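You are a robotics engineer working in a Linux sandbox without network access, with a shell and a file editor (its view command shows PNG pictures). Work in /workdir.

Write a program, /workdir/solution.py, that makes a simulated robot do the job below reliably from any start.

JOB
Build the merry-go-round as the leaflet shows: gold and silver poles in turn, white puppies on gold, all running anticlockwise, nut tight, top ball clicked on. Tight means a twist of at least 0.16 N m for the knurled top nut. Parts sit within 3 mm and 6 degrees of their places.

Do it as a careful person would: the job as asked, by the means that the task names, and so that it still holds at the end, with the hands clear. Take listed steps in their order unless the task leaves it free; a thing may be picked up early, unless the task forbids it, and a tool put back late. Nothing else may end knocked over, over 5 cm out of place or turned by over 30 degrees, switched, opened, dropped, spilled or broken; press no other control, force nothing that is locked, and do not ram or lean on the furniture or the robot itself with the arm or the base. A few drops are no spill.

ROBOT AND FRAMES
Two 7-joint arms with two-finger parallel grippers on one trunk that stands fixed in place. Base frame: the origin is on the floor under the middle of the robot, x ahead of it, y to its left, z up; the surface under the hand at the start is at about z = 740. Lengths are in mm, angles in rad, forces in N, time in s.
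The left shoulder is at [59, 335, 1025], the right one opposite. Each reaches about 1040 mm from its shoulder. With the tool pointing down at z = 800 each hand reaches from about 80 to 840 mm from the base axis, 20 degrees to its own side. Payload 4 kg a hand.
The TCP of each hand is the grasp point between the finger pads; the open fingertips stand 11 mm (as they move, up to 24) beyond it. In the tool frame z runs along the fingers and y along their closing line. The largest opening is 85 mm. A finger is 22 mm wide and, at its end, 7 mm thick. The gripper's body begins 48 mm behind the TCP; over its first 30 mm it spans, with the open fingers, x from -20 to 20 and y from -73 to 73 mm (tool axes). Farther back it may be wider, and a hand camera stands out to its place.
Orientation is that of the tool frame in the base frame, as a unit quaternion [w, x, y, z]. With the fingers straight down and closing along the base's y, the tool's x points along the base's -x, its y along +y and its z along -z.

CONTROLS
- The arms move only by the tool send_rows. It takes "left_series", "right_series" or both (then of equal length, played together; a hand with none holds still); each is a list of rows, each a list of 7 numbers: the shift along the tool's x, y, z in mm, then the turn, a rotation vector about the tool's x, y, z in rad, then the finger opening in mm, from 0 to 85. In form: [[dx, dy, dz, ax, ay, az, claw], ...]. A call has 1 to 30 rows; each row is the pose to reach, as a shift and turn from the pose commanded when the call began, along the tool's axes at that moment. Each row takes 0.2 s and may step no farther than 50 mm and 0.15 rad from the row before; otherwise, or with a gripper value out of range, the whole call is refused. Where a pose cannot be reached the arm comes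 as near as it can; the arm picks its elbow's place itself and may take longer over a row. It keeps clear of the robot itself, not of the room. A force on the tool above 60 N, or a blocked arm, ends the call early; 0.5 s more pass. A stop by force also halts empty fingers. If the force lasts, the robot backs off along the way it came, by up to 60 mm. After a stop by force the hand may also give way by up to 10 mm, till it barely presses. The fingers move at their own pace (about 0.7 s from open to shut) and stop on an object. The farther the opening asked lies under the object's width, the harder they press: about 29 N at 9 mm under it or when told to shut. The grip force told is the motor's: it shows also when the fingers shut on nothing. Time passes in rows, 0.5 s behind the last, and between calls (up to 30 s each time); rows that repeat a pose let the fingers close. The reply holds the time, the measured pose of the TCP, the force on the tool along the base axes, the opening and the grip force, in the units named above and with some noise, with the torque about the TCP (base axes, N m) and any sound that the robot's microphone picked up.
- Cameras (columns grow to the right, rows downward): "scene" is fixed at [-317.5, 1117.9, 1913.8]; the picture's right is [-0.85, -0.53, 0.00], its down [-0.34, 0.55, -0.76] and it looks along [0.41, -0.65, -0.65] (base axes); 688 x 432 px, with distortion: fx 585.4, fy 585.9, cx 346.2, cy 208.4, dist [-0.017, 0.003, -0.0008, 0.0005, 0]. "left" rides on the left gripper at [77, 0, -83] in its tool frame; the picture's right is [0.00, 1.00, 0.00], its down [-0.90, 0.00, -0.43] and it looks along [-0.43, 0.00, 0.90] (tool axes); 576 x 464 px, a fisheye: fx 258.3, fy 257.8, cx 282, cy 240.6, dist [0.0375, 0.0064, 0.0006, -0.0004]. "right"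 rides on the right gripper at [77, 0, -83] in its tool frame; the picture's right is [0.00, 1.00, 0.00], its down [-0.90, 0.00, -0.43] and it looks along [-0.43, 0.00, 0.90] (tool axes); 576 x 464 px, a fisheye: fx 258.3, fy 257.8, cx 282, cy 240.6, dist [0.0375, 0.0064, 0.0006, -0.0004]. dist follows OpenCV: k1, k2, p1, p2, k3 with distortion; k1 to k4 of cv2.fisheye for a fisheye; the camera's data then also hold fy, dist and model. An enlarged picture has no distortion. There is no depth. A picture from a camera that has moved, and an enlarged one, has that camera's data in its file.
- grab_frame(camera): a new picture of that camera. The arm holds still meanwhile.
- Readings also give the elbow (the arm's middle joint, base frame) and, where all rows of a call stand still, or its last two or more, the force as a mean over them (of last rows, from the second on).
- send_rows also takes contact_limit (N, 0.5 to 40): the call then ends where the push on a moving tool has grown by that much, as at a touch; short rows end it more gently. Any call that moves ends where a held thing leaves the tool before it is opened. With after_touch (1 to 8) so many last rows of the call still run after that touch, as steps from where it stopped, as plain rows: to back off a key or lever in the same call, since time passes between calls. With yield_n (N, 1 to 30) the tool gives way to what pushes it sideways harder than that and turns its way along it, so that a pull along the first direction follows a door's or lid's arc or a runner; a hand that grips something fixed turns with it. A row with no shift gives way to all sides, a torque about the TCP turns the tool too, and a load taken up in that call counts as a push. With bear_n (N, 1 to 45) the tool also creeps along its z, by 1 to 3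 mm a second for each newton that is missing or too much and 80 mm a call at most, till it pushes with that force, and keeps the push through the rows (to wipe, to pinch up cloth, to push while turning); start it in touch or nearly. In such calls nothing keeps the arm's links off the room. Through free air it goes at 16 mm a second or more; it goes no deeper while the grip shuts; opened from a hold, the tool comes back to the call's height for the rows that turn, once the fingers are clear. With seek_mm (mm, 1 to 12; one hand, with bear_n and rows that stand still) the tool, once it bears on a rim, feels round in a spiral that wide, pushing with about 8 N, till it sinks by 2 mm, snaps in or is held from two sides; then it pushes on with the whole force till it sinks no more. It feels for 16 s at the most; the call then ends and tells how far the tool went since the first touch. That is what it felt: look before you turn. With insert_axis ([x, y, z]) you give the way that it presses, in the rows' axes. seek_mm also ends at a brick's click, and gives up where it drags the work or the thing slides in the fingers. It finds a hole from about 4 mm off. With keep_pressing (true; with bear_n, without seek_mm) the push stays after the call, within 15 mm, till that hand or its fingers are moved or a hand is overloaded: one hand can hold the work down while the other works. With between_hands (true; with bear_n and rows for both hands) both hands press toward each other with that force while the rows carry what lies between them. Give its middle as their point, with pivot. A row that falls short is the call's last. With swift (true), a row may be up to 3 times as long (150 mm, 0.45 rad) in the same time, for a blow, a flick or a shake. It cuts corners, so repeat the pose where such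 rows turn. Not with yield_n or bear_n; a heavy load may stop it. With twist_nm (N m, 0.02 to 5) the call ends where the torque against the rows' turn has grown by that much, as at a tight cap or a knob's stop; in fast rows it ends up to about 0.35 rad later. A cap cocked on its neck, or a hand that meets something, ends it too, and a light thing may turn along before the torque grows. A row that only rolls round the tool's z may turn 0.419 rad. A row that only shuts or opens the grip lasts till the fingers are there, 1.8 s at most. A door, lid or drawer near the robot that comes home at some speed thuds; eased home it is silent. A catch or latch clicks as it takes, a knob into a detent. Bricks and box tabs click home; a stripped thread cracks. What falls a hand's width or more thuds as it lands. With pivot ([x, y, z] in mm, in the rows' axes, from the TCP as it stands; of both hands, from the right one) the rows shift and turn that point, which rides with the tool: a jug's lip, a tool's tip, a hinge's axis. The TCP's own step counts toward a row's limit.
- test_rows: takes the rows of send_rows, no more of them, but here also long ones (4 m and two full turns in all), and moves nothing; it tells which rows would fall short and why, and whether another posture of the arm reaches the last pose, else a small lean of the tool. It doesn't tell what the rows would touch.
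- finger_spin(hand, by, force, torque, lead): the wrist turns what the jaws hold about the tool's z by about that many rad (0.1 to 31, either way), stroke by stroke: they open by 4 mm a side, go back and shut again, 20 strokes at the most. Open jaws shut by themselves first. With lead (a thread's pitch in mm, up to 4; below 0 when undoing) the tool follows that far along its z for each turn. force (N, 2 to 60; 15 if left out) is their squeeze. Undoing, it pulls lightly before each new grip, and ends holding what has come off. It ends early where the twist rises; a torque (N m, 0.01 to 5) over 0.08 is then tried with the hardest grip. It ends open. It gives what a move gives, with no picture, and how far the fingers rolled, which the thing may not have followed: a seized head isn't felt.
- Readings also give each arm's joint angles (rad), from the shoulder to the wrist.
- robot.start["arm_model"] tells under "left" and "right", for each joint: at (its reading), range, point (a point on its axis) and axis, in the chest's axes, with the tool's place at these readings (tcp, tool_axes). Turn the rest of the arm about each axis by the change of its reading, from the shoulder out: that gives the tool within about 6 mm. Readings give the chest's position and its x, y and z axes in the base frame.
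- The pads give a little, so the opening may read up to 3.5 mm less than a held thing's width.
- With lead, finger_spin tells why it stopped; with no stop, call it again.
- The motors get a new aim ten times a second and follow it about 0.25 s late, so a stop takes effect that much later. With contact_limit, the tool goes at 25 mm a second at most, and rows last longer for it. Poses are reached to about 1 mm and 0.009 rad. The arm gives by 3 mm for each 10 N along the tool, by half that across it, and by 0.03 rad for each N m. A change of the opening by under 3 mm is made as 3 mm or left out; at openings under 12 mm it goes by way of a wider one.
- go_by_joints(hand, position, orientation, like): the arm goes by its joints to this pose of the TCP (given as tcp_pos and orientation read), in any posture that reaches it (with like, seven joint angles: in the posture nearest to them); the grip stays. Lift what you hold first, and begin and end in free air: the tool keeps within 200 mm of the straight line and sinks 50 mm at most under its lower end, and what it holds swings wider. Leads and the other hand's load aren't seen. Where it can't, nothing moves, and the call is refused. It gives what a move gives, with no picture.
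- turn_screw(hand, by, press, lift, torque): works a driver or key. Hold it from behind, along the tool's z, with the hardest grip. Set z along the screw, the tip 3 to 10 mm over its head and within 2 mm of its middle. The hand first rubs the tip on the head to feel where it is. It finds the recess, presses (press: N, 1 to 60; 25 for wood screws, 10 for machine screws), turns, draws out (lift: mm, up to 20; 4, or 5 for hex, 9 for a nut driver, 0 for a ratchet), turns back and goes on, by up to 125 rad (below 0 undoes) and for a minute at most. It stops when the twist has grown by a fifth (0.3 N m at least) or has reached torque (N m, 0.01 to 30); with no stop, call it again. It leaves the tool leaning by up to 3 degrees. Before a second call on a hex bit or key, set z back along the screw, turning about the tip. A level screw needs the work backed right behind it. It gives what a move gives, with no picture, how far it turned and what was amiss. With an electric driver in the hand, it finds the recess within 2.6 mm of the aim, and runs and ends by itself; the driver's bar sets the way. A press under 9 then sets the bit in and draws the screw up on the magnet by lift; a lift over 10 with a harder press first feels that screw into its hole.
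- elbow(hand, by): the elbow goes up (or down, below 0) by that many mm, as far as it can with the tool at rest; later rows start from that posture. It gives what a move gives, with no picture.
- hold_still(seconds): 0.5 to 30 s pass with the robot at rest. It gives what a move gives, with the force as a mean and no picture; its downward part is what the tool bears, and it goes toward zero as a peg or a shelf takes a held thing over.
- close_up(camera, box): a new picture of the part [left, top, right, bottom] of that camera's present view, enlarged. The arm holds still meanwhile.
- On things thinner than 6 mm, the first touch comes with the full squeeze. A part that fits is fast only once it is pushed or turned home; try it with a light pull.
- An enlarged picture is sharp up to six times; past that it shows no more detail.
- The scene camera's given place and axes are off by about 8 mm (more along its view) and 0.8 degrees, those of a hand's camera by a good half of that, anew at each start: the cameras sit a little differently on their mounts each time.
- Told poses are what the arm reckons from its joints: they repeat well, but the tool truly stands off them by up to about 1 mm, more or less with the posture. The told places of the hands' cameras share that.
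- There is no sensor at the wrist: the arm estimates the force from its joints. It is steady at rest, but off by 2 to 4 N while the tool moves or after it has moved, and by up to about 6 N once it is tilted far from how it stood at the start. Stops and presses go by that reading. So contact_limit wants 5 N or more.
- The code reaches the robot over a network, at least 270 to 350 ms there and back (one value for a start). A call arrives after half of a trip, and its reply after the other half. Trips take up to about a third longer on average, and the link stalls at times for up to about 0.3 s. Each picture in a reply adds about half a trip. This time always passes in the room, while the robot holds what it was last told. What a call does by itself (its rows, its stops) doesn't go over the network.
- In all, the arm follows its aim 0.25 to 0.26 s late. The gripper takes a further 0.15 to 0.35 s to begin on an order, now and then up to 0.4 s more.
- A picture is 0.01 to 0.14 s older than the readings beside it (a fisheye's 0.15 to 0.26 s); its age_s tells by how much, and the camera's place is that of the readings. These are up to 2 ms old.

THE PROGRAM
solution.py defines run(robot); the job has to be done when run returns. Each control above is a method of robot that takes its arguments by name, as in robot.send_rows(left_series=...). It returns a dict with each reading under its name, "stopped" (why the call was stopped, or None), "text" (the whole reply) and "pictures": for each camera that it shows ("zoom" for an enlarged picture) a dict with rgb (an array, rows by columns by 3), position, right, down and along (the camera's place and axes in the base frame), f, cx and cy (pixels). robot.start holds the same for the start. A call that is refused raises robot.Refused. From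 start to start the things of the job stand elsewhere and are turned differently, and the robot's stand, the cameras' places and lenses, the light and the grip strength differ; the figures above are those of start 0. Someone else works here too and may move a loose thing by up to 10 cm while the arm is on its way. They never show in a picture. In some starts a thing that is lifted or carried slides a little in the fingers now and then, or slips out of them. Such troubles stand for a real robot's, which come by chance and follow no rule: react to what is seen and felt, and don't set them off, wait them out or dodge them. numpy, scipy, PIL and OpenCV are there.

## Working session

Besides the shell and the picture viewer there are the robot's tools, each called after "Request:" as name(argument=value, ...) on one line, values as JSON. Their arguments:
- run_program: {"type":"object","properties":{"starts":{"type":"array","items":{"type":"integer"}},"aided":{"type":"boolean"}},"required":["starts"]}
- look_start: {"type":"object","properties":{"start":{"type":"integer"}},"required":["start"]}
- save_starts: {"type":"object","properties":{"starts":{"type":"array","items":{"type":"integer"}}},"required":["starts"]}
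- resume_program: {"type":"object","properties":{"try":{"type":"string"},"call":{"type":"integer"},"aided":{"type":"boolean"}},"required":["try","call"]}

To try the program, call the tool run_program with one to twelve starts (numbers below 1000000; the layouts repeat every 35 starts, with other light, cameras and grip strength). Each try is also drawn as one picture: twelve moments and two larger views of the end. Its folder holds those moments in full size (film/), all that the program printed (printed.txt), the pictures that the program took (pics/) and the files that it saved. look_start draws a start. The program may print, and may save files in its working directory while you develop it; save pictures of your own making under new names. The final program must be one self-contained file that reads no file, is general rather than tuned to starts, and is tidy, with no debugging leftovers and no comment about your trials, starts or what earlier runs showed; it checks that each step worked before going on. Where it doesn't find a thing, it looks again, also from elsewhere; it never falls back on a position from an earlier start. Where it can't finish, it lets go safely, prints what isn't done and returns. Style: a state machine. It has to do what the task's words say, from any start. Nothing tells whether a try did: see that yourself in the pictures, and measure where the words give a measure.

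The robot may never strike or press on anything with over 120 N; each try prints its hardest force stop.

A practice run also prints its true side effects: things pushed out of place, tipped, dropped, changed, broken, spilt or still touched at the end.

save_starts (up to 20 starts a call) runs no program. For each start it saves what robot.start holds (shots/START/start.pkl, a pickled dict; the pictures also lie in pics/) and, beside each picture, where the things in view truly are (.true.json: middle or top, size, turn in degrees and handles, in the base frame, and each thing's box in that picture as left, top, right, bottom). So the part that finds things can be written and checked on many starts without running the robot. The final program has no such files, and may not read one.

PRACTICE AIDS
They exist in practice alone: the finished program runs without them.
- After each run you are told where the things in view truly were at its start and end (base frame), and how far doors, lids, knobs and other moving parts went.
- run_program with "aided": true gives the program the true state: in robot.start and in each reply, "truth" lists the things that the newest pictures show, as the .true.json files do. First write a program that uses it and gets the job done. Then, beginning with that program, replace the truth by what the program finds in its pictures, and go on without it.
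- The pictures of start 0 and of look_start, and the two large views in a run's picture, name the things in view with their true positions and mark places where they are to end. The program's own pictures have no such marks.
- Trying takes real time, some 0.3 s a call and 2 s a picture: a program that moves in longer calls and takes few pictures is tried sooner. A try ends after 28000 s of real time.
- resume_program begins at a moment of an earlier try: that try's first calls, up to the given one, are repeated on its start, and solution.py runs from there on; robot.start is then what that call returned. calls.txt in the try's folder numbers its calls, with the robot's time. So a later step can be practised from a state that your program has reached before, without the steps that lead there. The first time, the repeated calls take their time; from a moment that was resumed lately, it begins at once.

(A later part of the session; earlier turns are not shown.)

```bash
cd /workdir/dev/src; cat 60_plan.py; sed -n 1,300p 70_job.py
```

```text
# ---------------------------------------------------------------- planning

HOVER, WAITING = 11.0, np.array([300, 460, 1085.0])
Pick = namedtuple('Pick', 'hand style flip grip tool opening cost')


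def upward(T, height):
    """Poses from T up to this height over it, closer together at first."""
    return [shifted(T, Z * h) for h in (0, 5, 12, 22, 36, 60, 100, 150) if h < height] + [shifted(T, Z * height)]


@functools.cache
def guarded(opening):
    """The surface points of the fingers and of the rest of the hand, with the distance that each is to keep."""
    points = gripper(opening).skin[:, 0]
    behind = fingertip(opening) - points[:, 2]
    margins = np.interp(behind, [0, 4, 12, 30, 120], [-0.7, 1, 1, 2, 6])
    return [(points[part], margins[part]) for part in (behind < 40, behind >= 40)]


def crowding(scene, opening, poses, but=(), slack=0.0):
    """A cost that grows as the gripper comes nearer to things along these poses; infinite if too near."""
    rooms = []
    for T in poses:
        rooms.append([scene.clearance(carry(T, points), margins, but) for points, margins in guarded(round(opening))])
        if min(rooms[-1]) < -slack:
            return np.inf
    fingers, body = np.transpose(rooms)
    return 2.5 * np.exp(-fingers[1:].min(initial=30) / 2) + 2 * np.exp(-body.min() / 5)


def approach_height(thing):
    return 2 * min(thing.shape.radius, 25) + 5


def pick_cost(scene, thing, style, tool):
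    """The best opening for taking the thing with the tool at this pose, and what its narrowness costs."""
    if not np.isfinite(crowding(scene, style.width, [tool], [thing])):
        return np.inf, None
    for extra, cost in ((14, 0), (10, 0.3), (6, 1.0)):
        cost += crowding(scene, style.width + extra, upward(tool, approach_height(thing)))
        if np.isfinite(cost):
            return cost, style.width + extra
    return np.inf, None


def place_cost(scene, thing, width, seat, tool, entry, slack):
    """The best opening for letting go with the tool at this pose, and what narrowness and a blocked view cost."""
    path = upward(tool, entry + HOVER)
    down = crowding(scene, width, path, [thing], slack)
    sight = np.linspace(carry(path[-1], LENS[:3, 3]), carry(seat, thing.shape.middle) + Z * (entry + HOVER), 24)
    blind = 4.0 * (scene.clearance(sight, np.zeros(len(sight)), [thing]) < 7)
    for extra, cost in ((10, 0), (6, 0.5)) if np.isfinite(down) else ():
        cost += blind + max(down, crowding(scene, width + extra, path, [thing], slack))
        if np.isfinite(cost):
            return cost, width + extra
    return np.inf, None


def strain(hand, tool, height):
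    """How hard it is for the arm to come down to this pose; it keeps out of the place where the other one waits."""
    apart = np.linalg.norm((carry(tool, -300 * Z) - WAITING * [1, -hand.arm.side, 1])[:2]) - 200
    if apart < 0 or tool[2, 2] > 0.05:
        return np.inf
    return hand.arm.posture([shifted(tool, Z * height), tool], hand.angles)[1] + 2 * np.exp(-apart / 25)


def cheapest(options, cost_of):
    """The best of options that each start with a lower bound of their cost; cost_of gives the rest of it."""
    best = (np.inf, None, None)
    for bound, *option in sorted(options, key=lambda option: option[0]):
        if bound >= best[0] - 0.2 or not np.isfinite(bound):
            break
        cost, detail = cost_of(*option)
        if bound + cost < best[0]:
            best = (bound + cost, option, detail)
    return best


Place = namedtuple('Place', 'seat opening cost')


def plan_place(hand, thing, width, grip, seat, entry):
    """The best way for the hand to put a part that it holds so into its seat, or None."""
    options = []
    for turned in (seat @ spin for spin in thing.kind.seatings):
        tool = turned @ inverse(grip)
        options.append((strain(hand, tool, entry + HOVER + 15), turned, tool))
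    cost, option, opening = cheapest(options, lambda *poses: place_cost(hand.scene, thing, width, *poses, entry, 1.2 * bool(hand.load)))
    return Place(option[0], opening, cost) if option else None


def plan_pick(hands, thing, grips, then=lambda *_: 0.0):
    """The best way to take the thing; `then` gives the cost of going on with a hand, style and grip."""
    options = []
    for hand, style, flip, side in itertools.product(hands, grips, thing.kind.flips, thing.kind.sides):
        tool = thing.T @ flip @ side @ inverse(style.grip)
        if tool[2, 2] < -0.45:
            reach = -hand.arm.side * tool[1, 3] / 250
            options.append((style.cost + reach + 3 * abs(tool[2, 1]) + strain(hand, tool, approach_height(thing)), hand, style, flip, side, tool))
    onward = {}

    def cost_of(hand, style, flip, side, tool):
        key = hand, id(style), id(side) if len(thing.kind.seatings) < len(thing.kind.sides) else None
        if key not in onward:
            onward[key] = then(hand, style, style.grip @ inverse(side))
        if not np.isfinite(onward[key]):
            return np.inf, None
        cost, opening = pick_cost(hand.scene, thing, style, tool)
        return cost + onward[key], opening

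    cost, option, opening = cheapest(options, cost_of)
    if not option:
        return None
    hand, style, flip, side, tool = option
    return Pick(hand, style, flip, style.grip @ inverse(side), tool, opening, cost)


def viewpoint(point, R, distance, sideways, downward):
    """The tool pose at which the camera sees the point in a given part of its picture."""
    sight = R @ LENS[:3, :3] @ unit([np.tan(sideways), np.tan(downward), 1])
    return pose(point - distance * sight - R @ LENS[:3, 3], R)


def plan_views(hand, shape, T, focus, radius, R, but):
    """Two tool poses with this orientation that show the shape round the focus from well apart, or None."""
    scene, point, nearest = hand.scene, carry(T, focus), max(155, 3 * radius)
    solids, options = scene.solids(but), []
    for scale, sideways, downward in itertools.product((1, 1.3, 1.7), (-0.5, 0, 0.5), (-0.6, -0.3, 0, 0.2)):
        tool = viewpoint(point, R, scale * nearest, sideways, downward)
        eye = carry(tool, LENS[:3, 3])
        if unit(eye - point)[2] < 0.3 or hand.arm.posture([tool])[1] > 2.5 or hand.room(tool) < 27:
            continue
        edges = carry(T, shape.contour(carry(inverse(T), eye), 60, lambda p: np.linalg.norm(p - focus, axis=1) < radius)[0])
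        seen = np.ones(len(edges), bool)
        for body, place in hand.bodies(tool) + solids:
            seen[seen] = ~body.hides(carry(inverse(place), edges[seen]), carry(inverse(place), eye))
        if len(edges) and seen.mean() > 0.4:
            options.append((seen.mean() ** 2 / scale, eye - point, tool))
    pairs = [(a[0] * b[0] * np.sin(min(angle_between(a[1], b[1]), 0.95)) ** 2, a[2], b[2])
             for a, b in itertools.combinations(options, 2) if angle_between(a[1], b[1]) > 0.45]
    if not pairs:
        return None
    return sorted(max(pairs, key=lambda pair: pair[0])[1:], key=lambda tool: np.linalg.norm(tool[:3, 3] - hand.T[:3, 3]))
# ---------------------------------------------------------------- the job

Step = namedtuple('Step', 'state part carrier seat entry', defaults=[0.0])
PATIENCE, PITCH = 9, 1.25
FEELERS = [0 * X] + [radius * flat(angle) for radius, count in ((2.4, 6), (4.6, 12)) for angle in np.arange(count) * 2 * np.pi / count]
TWISTS = [(16, 0.25)] * 3 + [(4, 0.25)] + [(6, 0.19)] * 2
LOOKOUTS = [(np.pi, 0.35, [(520, 390), (520, 130), (270, 130), (270, 390)]),
            (2.2, 0.2, [(560, 270), (420, 520), (400, 270), (420, 0), (220, 260)]),
            (4.1, 0.2, [(540, 450), (540, 60), (330, -30), (330, 230), (260, 480)])]


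class Job:
    """The state machine. Each state is a method that returns the next state.

    survey -> calibrate -> take_stock -> next_step, which starts one of these until it comes to finish:
        choose -> aim -> inspect -> grasp -> insert -> release -> check -> done   (to build a part in)
        review <-> straighten, then done                                          (before the canopy)
        screw -> check -> done                                                    (the nut)
    The top ball goes from release to click, and then to check.
    A state that gets stuck leads to recover -> search, and in the end to give_up.
    """

    def __init__(self, robot):
        self.robot, self.scene = robot, Scene()
        self.scene.hands = self.hands = [Hand(robot, side, self.scene) for side in ('left', 'right')]
        self.leaflet, self.pole_tray, self.puppy_tray, self.base, self.turntable, self.canopy = self.large = [
            Thing(kind) for kind in (LEAFLET, POLE_TRAY, PUPPY_TRAY, BASE, TURNTABLE, CANOPY)]
        ring, drum, spacer, ball, nut, bead = self.small = [Thing(kind) for kind in (RING, DRUM, SPACER, BALL, NUT, BEAD)]
        self.poles = [Thing(kind) for kind in (GOLD_POLE, SILVER_POLE) * 3]
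        self.puppies = [Thing(kind) for kind in (WHITE_PUPPY, BROWN_PUPPY) * 3]
        self.scene.things = self.large + self.small + self.poles + self.puppies

        def on_rod(part, height, state=self.choose):
            return Step(state, part, self.base, pose(height * Z), ROD_TOP - height)

        poles = [Step(self.choose, pole, self.turntable, socket, 14) for pole, socket in zip(self.poles, SOCKETS)]
        puppies = [Step(self.choose, puppy, pole, pose((collar - 7) * Z, turn(Z, np.pi / 2)), POLE_TOP - collar)
                   for puppy, pole, collar in zip(self.puppies, self.poles, (46, 27) * 3)]
        self.steps = [on_rod(ring, 24), on_rod(self.turntable, 33), on_rod(drum, 60), on_rod(spacer, 104),
                      *poles, *puppies[::2], *puppies[1::2], on_rod(self.turntable, 33, self.review),
                      on_rod(self.canopy, 128), on_rod(bead, 176), on_rod(nut, 201), on_rod(nut, 192.5, self.screw),
                      on_rod(ball, 205)]
        self.hand, self.uncalibrated, self.views, self.crooked = self.hands[0], list(self.hands), [], []
        self.pick = self.place = self.origin = self.leaning = None
        self.setbacks = self.passes = self.rounds = 0

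    @property
    def step(self):
        return self.steps[0]

    @property
    def part(self):
        return self.step.part

    @property
    def seat(self):
        return self.step.carrier.T @ self.step.seat if self.step.carrier else self.step.seat

    @property
    def face(self):
        """The topmost wide part of the merry-go-round."""
        return [thing for thing in (self.base, self.turntable, self.canopy) if thing.rides_on(self.base)][-1]

    @property
    def demand(self):
        """The quality that a fit must have; it is eased as long as a step keeps failing."""
        return max(FAIR, GOOD - 0.04 * self.setbacks)

    def run(self):
        state = self.survey
        while state:
            state = self.enter(state)

    def enter(self, state):
        try:
            return state()
        except (Stuck, self.robot.Refused) as trouble:
            print(f'{state.__name__}: {trouble}')
            if state in (self.give_up, self.finish):
                return None
            self.setbacks += 1
            return self.recover if self.setbacks < PATIENCE + 2 else self.give_up

    # -- helpers

    def park(self, hand):
        """Takes a hand to its own side; with a load it stays low."""
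        if hand.arm.side * hand.T[1, 3] < 380 or (hand.T[2, 3] < 980 and not hand.load):
            places, R = ([(450, 460, z) for z in range(850, 1050, 30)], hand.T[:3, :3]) if hand.load else ([WAITING], tool_axes(0))
            for x, y, z in places:
                poses = [pose([x, hand.arm.side * y, z], turn(Z, yaw) @ R) for yaw in np.arange(24) * np.pi / 12]
                postures = [hand.arm.posture([T], hand.angles) for T in poses]
                best = poses[np.argmin([np.abs(angles - hand.angles).max() + 0.3 * effort for angles, effort in postures])]
                if hand.room(best) > SWING_ROOM:
                    break
            hand.travel(best)

    def nearest_hand(self, thing):
        return max(self.hands, key=lambda hand: hand.arm.side * thing.T[1, 3])

    def use(self, hand):
        """Makes this the working hand, with the other one out of its way."""
        self.park(self.hands[hand is self.hands[0]])
        self.hand = hand

    def look_round(self):
        """Pictures of the table from high above, taken by the empty hands, each time from other places."""
        yaw, tilt, places = LOOKOUTS[self.rounds % len(LOOKOUTS)]
        self.rounds, self.views = self.rounds + 1, []
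        free = [hand for hand in self.hands if not hand.load]
        for hand in free:
            self.use(hand)
            for x, y in places + [(480, -90), (300, -110)] * (len(free) == 1):
                T = pose([x, hand.arm.side * y, 1085], tool_axes(yaw, tilt))
                if np.isfinite(hand.arm.posture([T])[1]) and hand.room(T) > SWING_ROOM:
                    with contextlib.suppress(Stuck):
                        hand.travel(T)
                    self.views.append(hand.survey())

    def two_views(self, shape, T, focus, radius, tool, but):
        """Close pictures from two sides, taken with the tool turned as it will work if that can be."""
        hand = self.hand
        yaw = heading(tool[:3, 1]) - np.pi / 2
        swings = np.roll([0, 0.8, -0.8, 1.6, -1.6, 2.4, -2.4, np.pi], -(self.setbacks // 2))
        others = [turn(Z, swing) @ tool[:3, :3] if hand.load else tool_axes(yaw + swing, tilt) for swing in swings for tilt in (0, -0.4)]
        for R in [tool[:3, :3]] * (self.setbacks < 2) + others:
            poses = plan_views(hand, shape, T, focus, radius, R, but)
            if poses:
                views = []
                for at in poses:
                    hand.travel(at, [tool] if np.isfinite(hand.arm.posture([at, tool])[1]) else [])
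                    views.append(hand.look(carry(T, focus), radius))
                return views
        raise Stuck('there is no clear view')

    def views_of(self, part, tool):
        return self.two_views(part.shape, part.T, part.shape.middle, part.shape.radius + 10, tool, [part])

    @staticmethod
    def missed(thing):
        thing.misses.append(thing.middle)
        return Stuck(f'the {thing.kind.name} is not where it was')

    # -- getting to know the table

    def survey(self):
        for hand in self.hands:
            hand.glide(raised(hand.T, 1085), settle=0)
        self.look_round()
        self.scene.table = table_outline(self.views)
        for thing in self.large:
            level = TABLE if thing in self.large[:4] else None
            side = {self.pole_tray: -1, self.puppy_tray: 1}.get(thing, 0)
            found = [T for likeness, T in sightings(self.views, thing, self.scene, [thing], level) if likeness > 0.1 and side * T[1, 3] >= 0]
            if found:
                thing.put(found[0])
        for thing in self.large:
            if thing.T is None:
                raise Stuck(f'the {thing.kind.name} is not to be seen')
        return self.calibrate

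    def calibrate(self):
        """Finds how a camera truly sits on its hand, from pictures of the base from all round."""
        hand, base = self.uncalibrated[-1], self.base
        self.use(hand)
        point, poses = base.middle, []
        sights = itertools.cycle([(0.3, 300, -0.35, -0.1), (-0.25, 330, 0.35, -0.5), (0.0, 390, 0, 0.1), (0.45, 310, 0.3, 0.0)])
        for yaw in np.arange(8) * np.pi / 4 + 0.3 * self.setbacks:
            for tilt, *sight in itertools.islice(sights, 4):
                T = viewpoint(point, tool_axes(yaw, tilt), *sight)
                angles, effort = hand.arm.posture([T])
                if effort < 2.5 and T[2, 3] > 900 and hand.room(T) > 29:
                    poses.append((angles[6], T))
                    break
        views = []
        for _, T in sorted(poses, key=lambda entry: entry[0]):
            hand.travel(T)
            views.append(hand.look(point, base.shape.radius + 16))
        T, quality = calibrate(views, base.shape, pose([*point[:2], TABLE]), self.scene.solids([base]))
        if quality < self.demand - 0.05:
            hand.lens = LENS
            raise Stuck(f'the {hand.side} camera could not be calibrated')
        base.put(T)
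        self.uncalibrated.pop()
        return self.calibrate if self.uncalibrated else self.take_stock

    def take_stock(self):
        for thing in self.large:
            near = best_views(self.views, thing.middle, 5)
            thing.put(fit(near, thing.shape, thing.T, [5, 5, 2, 0.002, 0.002, 0.05], self.scene.solids([thing]), 8).T)
        for tray, holders, parts in ((self.pole_tray, POLE_HOLDERS, self.poles), (self.puppy_tray, CRADLES, self.puppies)):
            for part, holder in zip(parts, holders):
                part.put(tray.T @ holder, tray)
        self.sort_by_colour()
        find(self.views, self.small, self.scene)
        self.setbacks = 0
        return self.next_step

    def sort_by_colour(self):
        """Tells gold from silver and white from brown among the parts that wait on their trays."""
        for tray, parts in ((self.pole_tray, self.poles), (self.puppy_tray, self.puppies)):
            waiting = [part for part in parts[::2] + parts[1::2] if part.carrier is tray]
            seen = [(best_views(self.views, part.middle, 3), part.T) for part in waiting]
            if all(views for views, _ in seen):
                seen.sort(key=lambda entry: -scan(entry[0], parts[0].shape, [entry[1]], 3, 1, self.scene.solids(parts))[0])
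                for part, (_, T) in zip(waiting, seen):
                    part.shift_to(T)

    # -- building a part in

    def next_step(self):
        if self.steps and not self.step.carrier:
            self.steps.pop(0)
        return self.step.state if self.steps else self.finish

    def plan(self, hands, step):
        def placing(hand, style, grip):
            seat = step.carrier.T @ step.seat if step.carrier else step.seat
            place = plan_place(hand, step.part, style.width, grip, seat, step.entry)
            return place.cost if place else np.inf
        return plan_pick(hands, step.part, step.part.grips, placing)

    def asides(self, part, rests):
        """Steps that set a part down at free places of the table in some of these rest poses."""
        for place in itertools.islice(self.scene.spare_places([part]), 5):
            for k in (thin_out(len(rests), 6)[:5] + self.passes) % len(rests):
                yield Step(self.choose, part, None, shifted(rests[k], place - [*carry(rests[k], part.shape.middle)[:2], 0]))

    def feasible(self, steps):
        return next((step for step in steps if self.plan(self.hands, step)), None)

    def detour(self):
        """A step that helps a part on that cannot go straight to its seat; or None.

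        The part is set down so that it can be taken anew, or a neighbour that hems it in is taken away.
        """
        part = self.part
        if not plan_pick(self.hands, part, part.grips):
            neighbours = [other for other in self.small if other is not part and other.T is not None and other.carrier is not self.base
                          and np.linalg.norm(other.middle - part.middle) < 80]
            for other in neighbours:
                with other.supposed(None):
                    helps = plan_pick(self.hands, part, part.grips)
                if helps and (aside := self.feasible(self.asides(other, other.like_rests))):
                    return aside
            return None
        for rests in ([rest for rest in part.kind.rests if (rest[2, 2] > 0.9) == upright] for upright in (part not in self.poles, part in self.poles)):
            helpful = []
            for aside in self.asides(part, rests):
                with part.supposed(aside.seat):
                    if onward := self.plan(self.hands, self.step):
                        helpful.append((onward.cost + 0.05 * len(helpful), aside))
            if aside := self.feasible(aside for _, aside in sorted(helpful, key=lambda entry: entry[0])):
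                return aside
        return self.feasible(self.asides(part, part.like_rests))

    def choose(self):
        if self.part.T is None:
            raise Stuck(f'the {self.part.kind.name} is not to be seen')
        self.passes += 1
        if self.passes > 2 * PATIENCE:
            return self.give_up
        self.pick = self.plan(self.hands, self.step)
        aside = None if self.pick else self.detour()
        if aside:
            self.steps.insert(0, aside)
            self.pick = self.plan(self.hands, aside)
        if not self.pick and self.passes > 2 and not self.part.misses:
            self.part.misses.append(self.part.middle)
            raise Stuck(f'the {self.part.kind.name} cannot be gripped')
        in_the_way = np.linalg.norm(self.part.middle - carry(self.seat, self.part.shape.middle)) < 20
        return self.aim if self.pick and not in_the_way else self.inspect

    def aim(self):
        """Measures where the part is to go."""
        self.use(self.pick.hand)
        hand, step, carrier = self.hand, self.step, self.step.carrier
        grip = hand.grip if hand.load else self.pick.grip
        place = plan_place(hand, self.part, self.pick.style.width, grip, self.seat, step.entry)
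        tool = shifted(place.seat @ inverse(grip), Z * (step.entry + HOVER)) if place else hand.T
        if carrier is self.base:
            self.measure_rod(self.two_views(ROD_TIP, carrier.T, (ROD_TOP - 10) * Z, 26, tool, [carrier]))
        elif carrier is self.turntable:
            self.measure_turntable(self.two_views(carrier.shape, carrier.T, step.seat[:3, 3] + 10 * Z, 35, tool, [carrier]))
        elif carrier:
            views = self.views_of(carrier, tool)
            self.measure_turntable(views)
            self.leaning, quality = self.on_turntable(views, carrier)
            if quality < self.demand:
                raise Stuck(f'the {carrier.kind.name} does not stand in its socket')
        return self.insert if hand.load else self.inspect

    def measure_rod(self, views):
        T, quality = located(views, ROD_TIP, [self.base.T], 5, [2, 2, 2, 0.001, 0.001, 0.001], self.scene.solids([self.base]))
        if quality < self.demand - 0.05:
            raise self.missed(self.base)
        self.base.put(T)
        self.base.misses.clear()

    def measure_turntable(self, views):
```

```bash
cd /workdir/dev/src; sed -n 300,650p 70_job.py
```

```text
    def measure_turntable(self, views):
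        table = self.turntable
        T, quality = located(views, table.shape, [table.T @ skew for skew in skews(28, 2)], 2, [1.5, 1.5, 1.5, 0.01, 0.01, 0.05],
                             self.scene.solids([table]))
        if quality < self.demand - 0.1:
            raise self.missed(table)
        table.shift_to(T)
        table.misses.clear()

    def on_turntable(self, views, part, rise=2):
        """The fit of a built-in pole or puppy, which may lean and turn within the play of the socket."""
        pole = part if part in self.poles else part.carrier
        offset = inverse(pole.T) @ part.T
        return located(views, part.shape, [T @ offset for T in leanings(pole.T)], 0, [0.4, 0.4, rise, 0.04, 0.04, 0.003 if part is pole else 0.06],
                       self.scene.solids([part]), pivot=carry(inverse(offset), 5 * Z))

    def inspect(self):
        """Measures where the part lies; this may also show a grip where none was found before."""
        part = self.part
        self.use(self.pick.hand if self.pick else self.nearest_hand(part))
        T, quality = measured(self.views_of(part, self.pick.tool if self.pick else pose(part.middle, tool_axes(0))), part, self.scene)
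        if quality < self.demand:
            if part.rides_on(self.base):
                part.put(part.T)
            raise self.missed(part)
        part.shift_to(self.squared(T) if part in self.poles else T)
        part.misses.clear()
        if self.step.carrier and self.is_seated(T):
            return self.click if part.kind is BALL else self.done
        self.pick = self.pick and self.plan([self.hand], self.step)
        return self.grasp if self.pick else self.next_step

    def squared(self, T):
        """A pole's pose; in a holder of the tray it is turned as the holder is, so that the grip cannot wedge it there."""
        if all(np.linalg.norm((self.pole_tray.T @ holder - T)[:3, 3]) > 8 for holder in POLE_HOLDERS) or T[2, 2] < 0.98:
            return T
        return T @ pose(R=turn(Z, wrap(heading(self.pole_tray.T[:3, 0]) - heading(T[:3, 0]), np.pi / 2)))

    def grasp(self):
        hand, part, (_, style, flip, _, tool, opening, _) = self.hand, self.part, self.pick
        hand.claw = opening
        hand.travel(shifted(tool, Z * approach_height(part)), [tool])
        view = hand.look(part.middle, min(part.shape.radius + 8, 70))
        if fit([view], part.shape, part.T, [0.3, 0.3, 0.3, 0.002, 0.002, 0.005], self.scene.solids([part]), 1.2).quality < self.demand - 0.05:
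            raise Stuck(f'the {part.kind.name} does not lie as it was measured')
        self.descend(tool)
        hand.set_claw(0)
        if not -4.5 < hand.width - style.width < 2.5:
            raise Stuck(f'the fingers closed to {hand.width} mm on the {part.kind.name}')
        error = inverse(hand.T) @ tool
        hand.grip = pose(error[:3, 3] * [1, 0, 1], turn(Y, rotvec(error[:3, :3])[1])) @ inverse(tool) @ part.T @ flip
        hand.load, hand.held_width = part, hand.width
        self.origin, self.scene.snapped = (part.T, part.carrier), False
        part.put(None)
        hand.rise(40, 10)
        return self.insert

    def descend(self, tool):
        if self.hand.glide(shifted(tool, 4 * Z), 12, 0, contact_limit=8) or self.hand.glide(tool, 2, 2, contact_limit=8):
            raise Stuck('the fingers met something')

    def check_grip(self):
        """Measures how the part lies in the fingers, and gives the picture that shows it."""
        hand, part, style = self.hand, self.part, self.pick.style
        middle = part.shape.middle if part.shape.radius < 60 else style.point
        view = hand.look(carry(hand.T @ hand.grip, middle) - 6 * Z, min(part.shape.radius + 10, 60))
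        view.screens = [(gripper(round(hand.width - 1.5)), view.tool)]
        T, quality = in_fingers(view, part.shape, hand.grip, style.point, self.scene.solids())
        if quality < 0.35:
            raise Stuck(f'the {part.kind.name} is not seen in the fingers')
        hand.grip = inverse(view.tool) @ T
        view.screens = hand.bodies(view.tool)
        return view

    def tool_at(self, height):
        """The tool pose that holds the part at this height over its seat."""
        return shifted(self.place.seat @ inverse(self.hand.grip), height * Z)

    def lower(self, goal, step, limit):
        """Lowers the tool to the goal, or till it is blocked; tells how far above the goal it is then."""
        hand = self.hand
        while True:
            before = hand.T[2, 3]
            if not hand.glide(goal, step, 2, contact_limit=limit) or before - hand.T[2, 3] < 1.5:
                return hand.T[2, 3] - goal[2, 3]

    def engage(self, aside):
        """Brings peg and hole together, which is expected so far beside the seat; where they butt, it feels round."""
        hand, entry = self.hand, self.step.entry
        depth = min(6, entry - 0.7)
        for offset in FEELERS[:19 if self.setbacks else 7]:
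            hand.glide(shifted(self.tool_at(entry + 2.5), aside + offset), 3, 0)
            short = self.lower(shifted(self.tool_at(entry - depth), aside + offset), 1.5, 6)
            if short < 2.5:
                hand.grip = inverse(hand.T) @ shifted(hand.T @ hand.grip, -offset)
                if aside.any():
                    hand.glide(self.tool_at(entry - 7), 1)
                return
            hand.glide(shifted(hand.T, 5 * Z), 3, 0)
            if short > depth + 2:
                break
        raise Stuck(f'the {self.part.kind.name} does not go on')

    def slide_home(self, height):
        """Lowers the part to this height over its seat; where it catches on the way, it is eased a little aside."""
        goal, step = self.tool_at(height), self.step
        for offset in FEELERS[1:8] if step.carrier else [0 * X]:
            short = self.lower(goal, 6 if step.carrier else 1.5, 9)
            if short < (7 if step.entry > 20 else 3.5):
                return
            self.hand.glide(shifted(goal, 0.4 * offset + min(short + 4, max(short, step.entry - 4)) * Z), 2, 0)
        raise Stuck(f'the {self.part.kind.name} sticks')

    def stands(self, view, carrier, target, T):
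        """Whether the carrier is still where it was measured, by the close view or else by a wide one."""
        doubt, scene = [1, 1, 1, 0.005, 0.005, 0.01], self.scene
        quality = (fit([view], target, T, doubt, scene.solids([carrier])).quality
                   or fit([self.hand.survey()], self.face.shape, self.face.T, doubt, scene.solids([self.face])).quality)
        return not 0 < quality < 0.35

    def insert(self):
        hand, (_, part, carrier, _, entry) = self.hand, self.step
        self.place = plan_place(hand, part, self.pick.style.width, hand.grip, self.seat, entry)
        if not self.place:
            return self.set_down
        aside = np.zeros(3)
        if carrier:
            target, T = ROD_TIP if carrier is self.base else carrier.shape, self.leaning if carrier in self.poles else carrier.T
            aside[:2] = (carry(T, POLE_TOP * Z) - carry(carrier.T, POLE_TOP * Z))[:2]
        hand.travel(shifted(self.tool_at(entry + HOVER), aside), [self.tool_at(0)])
        view = self.check_grip()
        if carrier and not self.stands(view, carrier, target, T):
            raise self.missed(carrier)
        if not hand.reaches([self.tool_at(entry), self.tool_at(0)]):
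            raise Stuck('the arm cannot go down to the seat')
        if carrier:
            self.engage(aside)
        else:
            hand.glide(self.tool_at(4), 3, 0, contact_limit=8)
        self.slide_home(1.8 if carrier and (carrier is not self.base or part.kind is BALL) else 0.3)
        return self.release

    def release(self):
        hand, step = self.hand, self.step
        hand.unload()
        hand.set_claw(self.place.opening)
        step.part.put(self.place.seat, step.carrier)
        hand.glide(shifted(hand.T, Z * max(step.entry + HOVER, 35)), 20)
        return self.next_step if not step.carrier else self.click if step.part.kind is BALL else self.check

    def is_seated(self, T):
        """Whether the part is in its seat when it has this pose."""
        kind, seat = self.part.kind, self.seat
        off = carry(T, kind.shape.middle) - carry(seat, kind.shape.middle)
        errors = [inverse(seat @ spin) @ T @ flip for spin in kind.seatings for flip in kind.flips]
        return (np.linalg.norm(off[:2]) < 7 and abs(off[2]) < 3.5
                and any(error[2, 2] > np.cos(0.14) and error[0, 0] > np.cos(0.3) for error in errors))

    def sits(self, views):
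        """Whether the pictures show the part in its seat."""
        part = self.part
        if part.carrier is self.base:
            T, quality = located(views, part.shape, [part.T], 0, [0.6, 0.6, 5, 0.01, 0.01, 0.05], self.scene.solids([part]))
        else:
            T, quality = self.on_turntable(views, part, 5)
        return quality > self.demand - 0.1 and self.is_seated(T)

    def check(self):
        hand, part = self.hand, self.part
        if not (self.sits([hand.look(part.middle, part.shape.radius + 8)]) or self.sits(self.views_of(part, hand.T))):
            if self.step.state == self.choose:
                part.put(part.T)
            raise Stuck(f'the {part.kind.name} is not in its place')
        return self.done

    def done(self):
        part = self.part
        part.put(max((self.seat @ spin for spin in part.kind.seatings), key=lambda T: T[:3, 0] @ part.T[:3, 0]), self.step.carrier)
        self.steps.pop(0)
        self.setbacks = self.passes = 0
        return self.next_step

    # -- setting right and fastening what is built in

    def review(self):
        """Before the canopy covers them, looks for poles and puppies that stand askew within their play."""
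        table, self.crooked = self.turntable, []
        self.passes += 1
        self.use(self.nearest_hand(table))
        above = pose(table.middle + 100 * Z, tool_axes(np.pi + 1.2 * (self.passes - 1)))
        views = self.two_views(table.shape, table.T, 60 * Z, 95, above, self.scene.riders(self.base))
        self.measure_turntable(views)
        for part in self.poles + self.puppies:
            T, quality = self.on_turntable(views, part)
            if quality < self.demand - 0.1:
                T, quality = self.on_turntable(self.views_of(part, self.hand.T), part)
            if quality < self.demand - 0.1:
                raise Stuck(f'a {part.kind.name} is not seen in its place')
            if part in self.poles and angle_between(T[:3, 2], Z) > 0.03:
                self.crooked.append((part, T, POLE_TIP_GRIPS))
            elif part in self.puppies and abs(wrap(heading(T[:3, 0]) - heading(part.T[:3, 0]))) > 0.055:
                self.crooked.append((part, T, PUPPY_GRIPS))
        return self.straighten if self.crooked and self.passes <= 5 else self.done

    def straighten(self):
        """Takes a part as it stands, moves it to where it should stand and lets go."""
        part, T, grips = self.crooked.pop()
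        pick = plan_pick(self.hands, part, grips)
        if pick:
            self.use(pick.hand)
            hand, tool = self.hand, between(pick.tool, T @ inverse(part.T) @ pick.tool, 0.7)
            hand.claw = pick.opening
            hand.travel(shifted(tool, Z * approach_height(part)), [tool])
            self.descend(tool)
            hand.set_claw(0)
            hand.glide(pick.tool, 1)
            hand.set_claw(pick.opening)
            hand.rise(40, 15)
        return self.straighten if self.crooked else self.review

    def come_to(self, grips, shut=False):
        """Measures the part that sits on the top of the rod and brings the fingers to it."""
        part = self.part
        pick = plan_pick(self.hands, part, grips)
        if not pick:
            raise Stuck(f'the {part.kind.name} is out of reach')
        self.use(pick.hand)
        views = self.views_of(part, pick.tool)
        T, quality = best_of(located(views, part.shape, [shifted(part.T, -sunk * Z)], 4, [2, 2, 3, 0.01, 0.01, 0.001],
                                     self.scene.solids([part])) for sunk in (0, 4, 8))
        if quality < self.demand:
            raise self.missed(self.base)
        shift = carry(T, part.shape.middle) - part.middle
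        self.base.put(shifted(self.base.T, shift * [1, 1, 0]))
        self.base.misses.clear()
        part.shift_to(shifted(part.T, shift * Z))
        tool, self.hand.claw = shifted(pick.tool, shift), 0 if shut else pick.opening
        self.hand.travel(shifted(tool, 25 * Z), [tool])
        self.descend(tool)

    def screw(self):
        """Turns the nut till the twist rises well over what counts as tight."""
        self.come_to(NUT.grips[:1])
        hand = self.hand
        for by, torque in TWISTS:
            stopped = hand.read(self.robot.finger_spin(hand=hand.side, by=by, lead=PITCH, torque=torque))['stopped']
            if stopped:
                break
        hand.claw = hand.width
        hand.rise(35, 20)
        if 'torque asked' not in (stopped or ''):
            raise Stuck(f'the nut is not tight: {stopped}')
        self.part.put(self.seat, self.base)
        return self.check

    def click(self):
        """Presses on the ball with the shut fingertips till it is heard to snap in."""
        self.part.put(self.seat, self.base)
        if not self.scene.snapped:
            self.come_to(PRESS_ON_BALL, shut=True)
            self.hand.press_home()
            self.hand.rise(50, 10)
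        if not self.scene.snapped:
            raise Stuck('the ball does not click')
        self.part.put(self.seat, self.base)
        return self.check

    def finish(self):
        for hand in self.hands:
            self.park(hand)

    # -- trouble

    def recover(self):
        hand, part = self.hand, self.part
        if not hand.load and hand.claw == 0:
            hand.open_by(8)
        if hand.room(hand.T) < 9:
            hand.rise(20, 10)
        if self.setbacks >= PATIENCE:
            return self.give_up
        if self.uncalibrated:
            return self.survey
        if hand.load:
            return self.aim if self.setbacks % 2 and not (self.base.misses or self.turntable.misses) else self.search
        if hand.lost:
            hand.lost = False
            for T, carrier in (self.origin, (self.seat, None)):
                if np.linalg.norm((part.middle - carry(T, part.shape.middle))[:2]) < 12:
                    part.put(T, carrier)
                    return self.next_step
            part.put(resting(part.shape, UPRIGHT, part.middle, self.scene.floors(part.middle, 0, [part]))[0])
            return self.search
        amiss = part.T is None or any(thing.misses for thing in self.scene.things)
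        return self.search if amiss or self.setbacks % 2 == 0 else self.next_step

    def search(self):
        """Looks over the table for whatever is no longer where it was."""
        scene = self.scene
        self.look_round()
        self.find_base()
        loose = [thing for thing in scene.things if not thing.rides_on(self.base) and all(thing is not hand.load for hand in self.hands)]
        for thing in self.large:
            if thing in loose and (thing.misses or presence(self.views, thing, scene) < 0.25):
                find(self.views, [thing], scene, TABLE if thing in self.large[:3] else None)
        muddled = any(len(thing.misses) > 1 for thing in self.small)
        find(self.views, [thing for thing in loose if thing not in self.large and (
            thing.misses or (muddled and thing in self.small) or presence(self.views, thing, scene) < 0.25)], scene)
        self.sort_by_colour()
        return self.aim if self.pick and self.pick.hand.load else self.next_step

    def find_base(self):
        """Finds the base by the topmost wide part that it carries."""
        face = self.face
        base, before, carrier = self.base.T, face.T, face.carrier
        if self.base.misses or face.misses or presence(self.views, face, self.scene) < 0.25:
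            find(self.views, [face], self.scene, before[2, 3])
            after = face.T
            swing = wrap(heading(after[:3, 0]) - heading(before[:3, 0]), np.pi / 3) * (face is self.turntable)
            face.put(before, carrier)
            self.base.put(pose([*after[:2, 3], base[2, 3]], turn(Z, swing) @ base[:3, :3]))

    def set_down(self):
        """Puts a part that cannot be built in as it is held on a free place of the table."""
        hand, part = self.hand, self.part
        held = hand.T @ hand.grip
        rest = max(part.kind.rests, key=lambda rest: rest[2, :3] @ held[2, :3] + 0.01 * np.trace(rest[:3, :3].T @ held[:3, :3]))
        for aside in self.asides(part, [rest]):
            if plan_place(hand, part, self.pick.style.width, hand.grip, aside.seat, 0.0):
                self.steps[:not self.step.carrier] = [aside]
                return self.insert
        raise Stuck(f'there is no room for the {part.kind.name}')

    def give_up(self):
        print('Not done:', ', '.join(f'{step.part.kind.name} ({step.state.__name__})' for step in self.steps if step.carrier))
        for hand in self.hands:
            if hand.load:
                hand.glide(shifted(hand.T, Z * (TABLE - hand.T[2, 3])), 6, 0, contact_limit=7)
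                hand.unload()
                hand.open_by(10)
                hand.rise(60, 15)
        return self.finish


def run(robot):
    Job(robot).run()
```

```bash
cd /workdir/dev; cat errs.py; cat stub.py; cat sl.py; ls ../runs | tail -30; python3 errs.py ../runs/036_* 2>&1 | tail -120
```

```text
"""true errors of poles and puppies over time, from the truth saved with the fits"""
import sys,glob,pickle,numpy as np
def things(t): return t['things'] if isinstance(t,dict) else t
def table(run,verbose=False):
    rows={}; tt=None
    for f in sorted(glob.glob(run+'/fits/[0-9]*.pkl')):
        d=pickle.load(open(f,'rb')); th=things(d['truth'] or [])
        tt=next((t for t in th if 'turntable' in t['name']),tt)
        if not tt or abs(tt['centre'][2]-786)>3: continue
        for t in th:
            if 'pole' in t['name'] and 'holder' not in t['name'] or 'wooden puppy' in t['name']:
                c=np.array(t['centre'][:2])-tt['centre'][:2]
                if abs(np.hypot(*c)-64)<9 and 810<t['centre'][2]<840:
                    a=np.degrees(np.arctan2(c[1],c[0])); k=round(((a-tt['yaw']+15)%30-15))
                    ideal=a-((a-tt['yaw']+15)%30-15); e=(t['yaw']-ideal+45)%90-45
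                    rows.setdefault((t['name'].split()[0],round((ideal-tt['yaw'])%360/30)),[]).append((f[-7:-4],d['state'],d['part'],round(e,1),t['tilt']))
    return rows
if __name__=='__main__':
  for run in sys.argv[1:]:
    rows=table(run); out=[]
    for k,v in rows.items():
        if abs(v[-1][3])>3.4 or v[-1][4]>2:
            ch=[v[0]]+[b for a,b in zip(v,v[1:]) if abs(a[3]-b[3])>1.4 or abs(a[4]-b[4])>1.4]
            out.append(f"   {k} end {v[-1][3]} tilt {v[-1][4]} @{v[-1][0]}: "+' '.join(f'{c[0]}{c[1][:3]}/{(c[2] or "")[-5:]}:{c[3]}|{c[4]}' for c in ch[-5:]))
    print(run,len(rows)); print('\n'.join(out))
import sys; sys.path.insert(0,'/workdir/dev')
import harness
def run(robot):
    harness.go(robot)
"""short log: one line per step"""
import sys,re
for f in sys.argv[1:]:
    print('=====',f); line=''
    for l in open(f+'/log.txt'):
        l=l.rstrip()
        m=re.match(r'\[(\d+) t=(\d+) real=(\d+)\] (\w+) ?(.*)',l)
        if m:
            if m[4] in('next_step','survey'): print(line); line=f'[{m[1]} {m[2]}s] {m[5]}:'
            elif m[4] in('recover','search','set_down','give_up','screw','click','review','straighten'): line+=f' <{m[4]}@{m[1]}>'
            continue
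        m=re.match(r'\s+(\w+)#(\d+) q=([\d.]+) at \[.*?\] d=\[(.*?)\] rot=\[(.*?)\] lean=(\S*)',l)
        if m:
            d=[float(x) for x in m[4].split()]; n=sum(x*x for x in d)**.5
            line+=f' {m[1][0]}{m[2]}:{m[3][1:] if m[3][0]=="0" else "1"}'+(f'/{n:.1f}' if n>0.9 else ''); continue
        m=re.match(r'\s+pick (\w+) tilt (\S+) yaw (\S+) open (\S+)',l)
        if m: line+=f' ({m[1][0].upper()} t{m[2]} y{m[3]})'; continue
        m=re.match(r'\s+call (\d+) (\w+) stopped=(.*)',l)
        if m:
            t=m[3]; k='touch' if 'changed by as much' in t else 'LOST' if 'left the tool' in t else t[:150]
            z=re.search(r'p=\[.*?, .*?, (.*?)\]',t); line+=f' {{{m[1]} {k} z{z[1] if z else ""}}}'; continue
        if 'REFUSED' in l: line+=' REF'; continue
        line+='\n    '+l.strip()[:420]+'\n   '
    print(line)
028_start4
028_start6
028_start9
029_start16
029_start4
030_start4
031_start4
032_start4
033_start4
034_start17
034_start18
034_start19
034_start20
034_start21
034_start22
034_start23
034_start24
034_start25
034_start26
035_start52
036_start28
036_start29
036_start30
036_start31
036_start32
036_start33
036_start34
036_start54
036_start58
036_start62
../runs/036_start28 12
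   ('silver', 6) end 4.0 tilt 0 @160: 037che/ pole:0.0|1 141che/bead:4.0|0
   ('brown', 6) end 5.0 tilt 0 @160: 089che/puppy:0.0|0 141che/bead:5.0|0
../runs/036_start29 12

../runs/036_start30 12

../runs/036_start31 12

../runs/036_start32 12

../runs/036_start33 12

../runs/036_start34 12
   ('white', 0) end -5.0 tilt 0 @149: 084che/puppy:0.0|0 140che/nut:-5.0|0
../runs/036_start54 12

../runs/036_start58 12
   ('silver', 10) end 6.0 tilt 0 @156: 052che/ pole:0.0|3 058che/ pole:0.0|1 125che/anopy:6.0|0
   ('brown', 10) end 8.0 tilt 0 @156: 099che/puppy:1.0|0 125che/anopy:8.0|0
../runs/036_start62 12
   ('gold', 4) end 4.0 tilt 0 @146: 030che/ pole:0.0|0 048che/ pole:0.0|3 067che/puppy:0.0|0 133che/nut:4.0|0
   ('white', 4) end 8.0 tilt 0 @146: 067che/puppy:0.0|0 133che/nut:8.0|0
```

```bash
cd /workdir; ls runs/036_start62 | head -60; python3 dev/sl.py runs/036_start62 | tail -12; grep -n "" runs/036_start62/log.txt | sed -n '/\[609 /,$p' | cut -c1-260 | head -90
```

```text
calls.txt
ck_107.pkl
ck_143.pkl
ck_176.pkl
ck_207.pkl
ck_238.pkl
ck_270.pkl
ck_303.pkl
ck_336.pkl
ck_367.pkl
ck_398.pkl
ck_434.pkl
ck_468.pkl
ck_501.pkl
ck_535.pkl
ck_568.pkl
ck_602.pkl
ck_609.pkl
ck_642.pkl
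ck_672.pkl
ck_702.pkl
ck_721.pkl
ck_74.pkl
ck_780.pkl
film
film.png
fits
log.txt
pics
printed.txt
solution.py
views_74.pkl
[672 1352s] nut:
    truth leans [('g', 83, 0), ('s', 143, 0), ('g', -158, 0), ('s', -97, 0), ('g', -37, 0), ('s', 23, 0)] table -158.0 0
    l128:.82 m129:.96/2.4 (R t0 y180) f130:.97 h131:.98 f132:.55 l133:.99
[702 1396s] nut:
    truth leans [('g', 83, 0), ('s', 143, 0), ('g', -157, 0), ('s', -97, 0), ('g', -37, 0), ('s', 22, 0)] table -158.0 0
    <screw@702> l134:.99 l135:.99/3.7 l136:.38 {717 None {'fingers rolled': 15.708, 'strokes': 6}  left: F=[-0.1, 0.9, 0.6] w=42.0 p=[565.4, 20.1, 965.4] z965.4} {718 None {'fingers rolled': 12.392, 'strokes': 5}  left: F=[-1.2, -0.1, 0.7] w=42.0 p=[565.7, 20.1, 963.5] z963.5} {719 the twist at the wrist rose to the torque asked for {'fingers rolled': 9.652, 'strokes': 6}  left: F=[-0.5, 0.8, 1.0] w=42.5 p=[565.5, 20.3, 962.3] z962.3} l137:.99/1.1
[721 1611s] top ball:
    truth leans [('g', 83, 0), ('s', 143, 0), ('g', -157, 0), ('s', -97, 0), ('g', -37, 0), ('s', 22, 0)] table -158.0 0
    l138:.90 m139:.98/1.8 (R t25 y-150) f140:.97 REF h141:.97 f142:.77 <click@754> l143:.97/2.0 l144:.96/5.9 l145:.39/5.0 {778 None {'heard': 'snap'}  left: F=[-1.7, 0.9, 12.0] w=0.0 p=[565.8, 19.5, 1000.2] z1000.2} l146:.98
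[780 1718s] :
    truth leans [('g', 83, 0), ('s', 143, 0), ('g', -157, 0), ('s', -97, 0), ('g', -37, 0), ('s', 22, 0)] table -158.0 0
   
298:[609 t=1234 real=1554] done turntable
299:[609 t=1234 real=1554] next_step canopy
300:   truth leans [('g', 83, 0), ('s', 142, 0), ('g', -158, 0), ('s', -97, 0), ('g', -37, 0), ('s', 23, 0)] table -158.0 0
301:[609 t=1234 real=1554] choose canopy
302:[609 t=1234 real=1556] aim canopy
303:   loc#116 q=0.95 at [566.2  19.8 939.8] d=[ 0.7  0.1 -0.1] rot=[-0.  0. -0.] lean=0.0
304:[617 t=1263 real=1576] inspect canopy
305:   meas#117 q=0.99 at [ 699.8 -312.9  779.5] d=[ 3.  -5.1 -2.4] rot=[4.3 4.8 0.2] lean=6.4
306:[623 t=1271 real=1593] grasp canopy
307:   pick right tilt 13 yaw -165 open 42 cost 1.22
308:   fit#118 q=0.99 at [ 700.1 -313.3  779.5] d=[ 0.2 -0.5 -0.1] rot=[-0. -0.  0.] lean=6.4
309:[630 t=1286 real=1604] insert canopy
310:   held#119 q=0.97 at [ 566.3   19.1 1006.1] d=[ 0.3 -0.1 -0.2] rot=[0.1 0.1 0. ] lean=0.3
311:   fit#120 q=0.00 at [566.2  19.8 939.8] d=[0. 0. 0.] rot=[0. 0. 0.] lean=0.0
312:[639 t=1302 real=1630] release canopy
313:[641 t=1306 real=1635] check canopy
314:   loc#121 q=0.98 at [565.8  19.8 892.2] d=[-0.4 -0.1  0.4] rot=[ 0.   0.2 -0. ] lean=0.2
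315:[642 t=1306 real=1636] done canopy
316:[642 t=1306 real=1636] next_step bead
317:   truth leans [('g', 83, 0), ('s', 143, 0), ('g', -158, 0), ('s', -97, 0), ('g', -37, 0), ('s', 23, 0)] table -158.0 0
318:[642 t=1306 real=1636] choose bead
319:[642 t=1306 real=1637] aim bead
320:   loc#122 q=0.94 at [566.2  19.8 940.2] d=[0.  0.  0.4] rot=[-0.  0.  0.] lean=0.0
321:[648 t=1313 real=1644] inspect bead
322:   meas#123 q=0.94 at [ 469.1 -298.5  766.7] d=[-0.2 -1.5  0.8] rot=[ 0.   0.  -0.3] lean=0.0
323:[654 t=1322 real=1653] grasp bead
324:   pick right tilt 0 yaw -120 open 40.4 cost 0.58
325:   fit#124 q=0.93 at [ 469.3 -298.6  766.8] d=[ 0.2 -0.1  0.1] rot=[0. 0. 0.] lean=0.0
326:[661 t=1334 real=1662] insert bead
327:   held#125 q=0.97 at [566.6  19.4 973. ] d=[ 0.5 -0.  -0. ] rot=[ 0.1 -0.2  0. ] lean=0.1
328:   fit#126 q=1.00 at [566.3  19.5 940.3] d=[ 0.1 -0.4  0.1] rot=[ 0.  0. -0.] lean=0.0
329:[669 t=1349 real=1682] release bead
330:[671 t=1352 real=1685] check bead
331:   loc#127 q=0.93 at [566.3  20.  925.7] d=[0.1 0.2 1.4] rot=[ 0.1 -0.1  0.1] lean=0.1
332:[672 t=1352 real=1686] done bead
333:[672 t=1352 real=1686] next_step nut
334:   truth leans [('g', 83, 0), ('s', 143, 0), ('g', -158, 0), ('s', -97, 0), ('g', -37, 0), ('s', 23, 0)] table -158.0 0
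335:[672 t=1352 real=1686] choose nut
336:[672 t=1352 real=1688] aim nut
337:   loc#128 q=0.82 at [565.8  19.9 939.7] d=[-0.4  0.1 -0.5] rot=[0. 0. 0.] lean=0.0
338:[678 t=1359 real=1694] inspect nut
339:   meas#129 q=0.96 at [ 558.9 -289.8  764.4] d=[-0.2 -2.3  0.5] rot=[-0.  -0.  -0.5] lean=0.0
340:[684 t=1368 real=1703] grasp nut
341:   pick right tilt 0 yaw 180 open 41.6 cost 0.28
342:   fit#130 q=0.97 at [ 559.1 -289.7  764.3] d=[ 0.2  0.2 -0.1] rot=[-0.  0. -0.] lean=0.0
343:[691 t=1380 real=1714] insert nut
344:   held#131 q=0.98 at [565.6  18.9 973.1] d=[ 0.1 -0.4  0. ] rot=[ 0.1  0.1 -0. ] lean=0.5
345:   fit#132 q=0.55 at [566.3  19.3 939.4] d=[ 0.4 -0.6 -0.3] rot=[-0.  0. -0.] lean=0.0
346:[699 t=1393 real=1737] release nut
347:[701 t=1396 real=1741] check nut
348:   loc#133 q=0.99 at [565.9  19.6 947.4] d=[ 0.  -0.3  0.6] rot=[ 0. -0. -0.] lean=0.0
349:[702 t=1396 real=1742] done nut
350:[702 t=1396 real=1742] next_step nut
351:   truth leans [('g', 83, 0), ('s', 143, 0), ('g', -157, 0), ('s', -97, 0), ('g', -37, 0), ('s', 22, 0)] table -158.0 0
352:[702 t=1396 real=1742] screw nut
353:   loc#134 q=0.99 at [565.2  20.  946.5] d=[-0.6  0.1 -0.2] rot=[0.1 0.1 0. ] lean=0.1
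354:   loc#135 q=0.99 at [565.2  20.1 946.5] d=[-0.6  0.1  3.7] rot=[0.1 0.1 0. ] lean=0.2
355:   loc#136 q=0.38 at [565.4  19.8 938.2] d=[-0.4 -0.2 -0.6] rot=[ 0.  0. -0.] lean=0.1
356:   call 717 finger_spin stopped=None {'fingers rolled': 15.708, 'strokes': 6}  left: F=[-0.1, 0.9, 0.6] w=42.0 p=[565.4, 20.1, 965.4]
357:   call 718 finger_spin stopped=None {'fingers rolled': 12.392, 'strokes': 5}  left: F=[-1.2, -0.1, 0.7] w=42.0 p=[565.7, 20.1, 963.5]
358:   call 719 finger_spin stopped=the twist at the wrist rose to the torque asked for {'fingers rolled': 9.652, 'strokes': 6}  left: F=[-0.5, 0.8, 1.0] w=42.5 p=[565.5, 20.3, 962.3]
359:[720 t=1611 real=2154] check nut
360:   loc#137 q=0.99 at [565.3  20.  939.4] d=[ 0.1 -0.   1.1] rot=[ 0.  0. -0.] lean=0.0
361:[721 t=1611 real=2155] done nut
362:[721 t=1611 real=2155] next_step top ball
363:   truth leans [('g', 83, 0), ('s', 143, 0), ('g', -157, 0), ('s', -97, 0), ('g', -37, 0), ('s', 22, 0)] table -158.0 0
364:[721 t=1611 real=2155] choose top ball
365:[721 t=1611 real=2155] aim top ball
366:   loc#138 q=0.90 at [565.7  19.4 939.8] d=[ 0.5 -0.6  0.1] rot=[ 0.  0. -0.] lean=0.0
367:[730 t=1627 real=2167] inspect top ball
368:   meas#139 q=0.98 at [ 536.5 -408.2  753.1] d=[-0.7 -1.6  0.2] rot=[0.3 0.4 4.5] lean=101.9
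369:[736 t=1643 real=2179] grasp top ball
370:   pick right tilt 25 yaw -150 open 39.10312598637593 cost -0.01
371:   fit#140 q=0.97 at [ 536.8 -408.3  753. ] d=[ 0.4 -0.  -0. ] rot=[ 0.  0. -0.] lean=101.9
372:[743 t=1656 real=2188] insert top ball
373:   REFUSED go_by_joints it found no way there; nothing moved {'hand': 'right', 'position': [563.781, 1.634, 1020.0], 'orientation': [0.444, -0.5, 0.604, 0.433], 'like': [-0.039, 0.736, -0.181, 1.747, -1.506, 1.17, -0.773]} from ([-0.785, 0.279, -0.492, 1.7
374:   held#141 q=0.97 at [564.6  19.6 984.2] d=[-0.6  0.1  0.1] rot=[-0.1  0.1  0. ] lean=0.3
375:   fit#142 q=0.77 at [566.5  19.3 939.9] d=[ 0.8 -0.2  0. ] rot=[0. 0. 0.] lean=0.0
376:[752 t=1676 real=2213] release top ball
377:[754 t=1679 real=2217] click top ball
378:   loc#143 q=0.97 at [564.9  20.  962.7] d=[-0.7  0.5  1.8] rot=[-0. -0. -0.] lean=0.0
379:   loc#144 q=0.96 at [564.9  20.  962.7] d=[-0.7  0.5  5.8] rot=[-0. -0. -0.] lean=0.0
380:   loc#145 q=0.39 at [566.7  21.3 957.4] d=[1.1 1.9 4.5] rot=[-0. -0.  0.] lean=0.0
381:   call 778 send_rows stopped=None {'heard': 'snap'}  left: F=[-1.7, 0.9, 12.0] w=0.0 p=[565.8, 19.5, 1000.2]
382:[779 t=1718 real=2270] check top ball
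383:   loc#146 q=0.98 at [565.2  20.2 961.7] d=[0.3 0.2 0.8] rot=[ 0.1  0.1 -0. ] lean=0.1
384:[780 t=1718 real=2271] done top ball
385:[780 t=1718 real=2271] next_step 
386:   truth leans [('g', 83, 0), ('s', 143, 0), ('g', -157, 0), ('s', -97, 0), ('g', -37, 0), ('s', 22, 0)] table -158.0 0
387:[780 t=1718 real=2271] finish 
```

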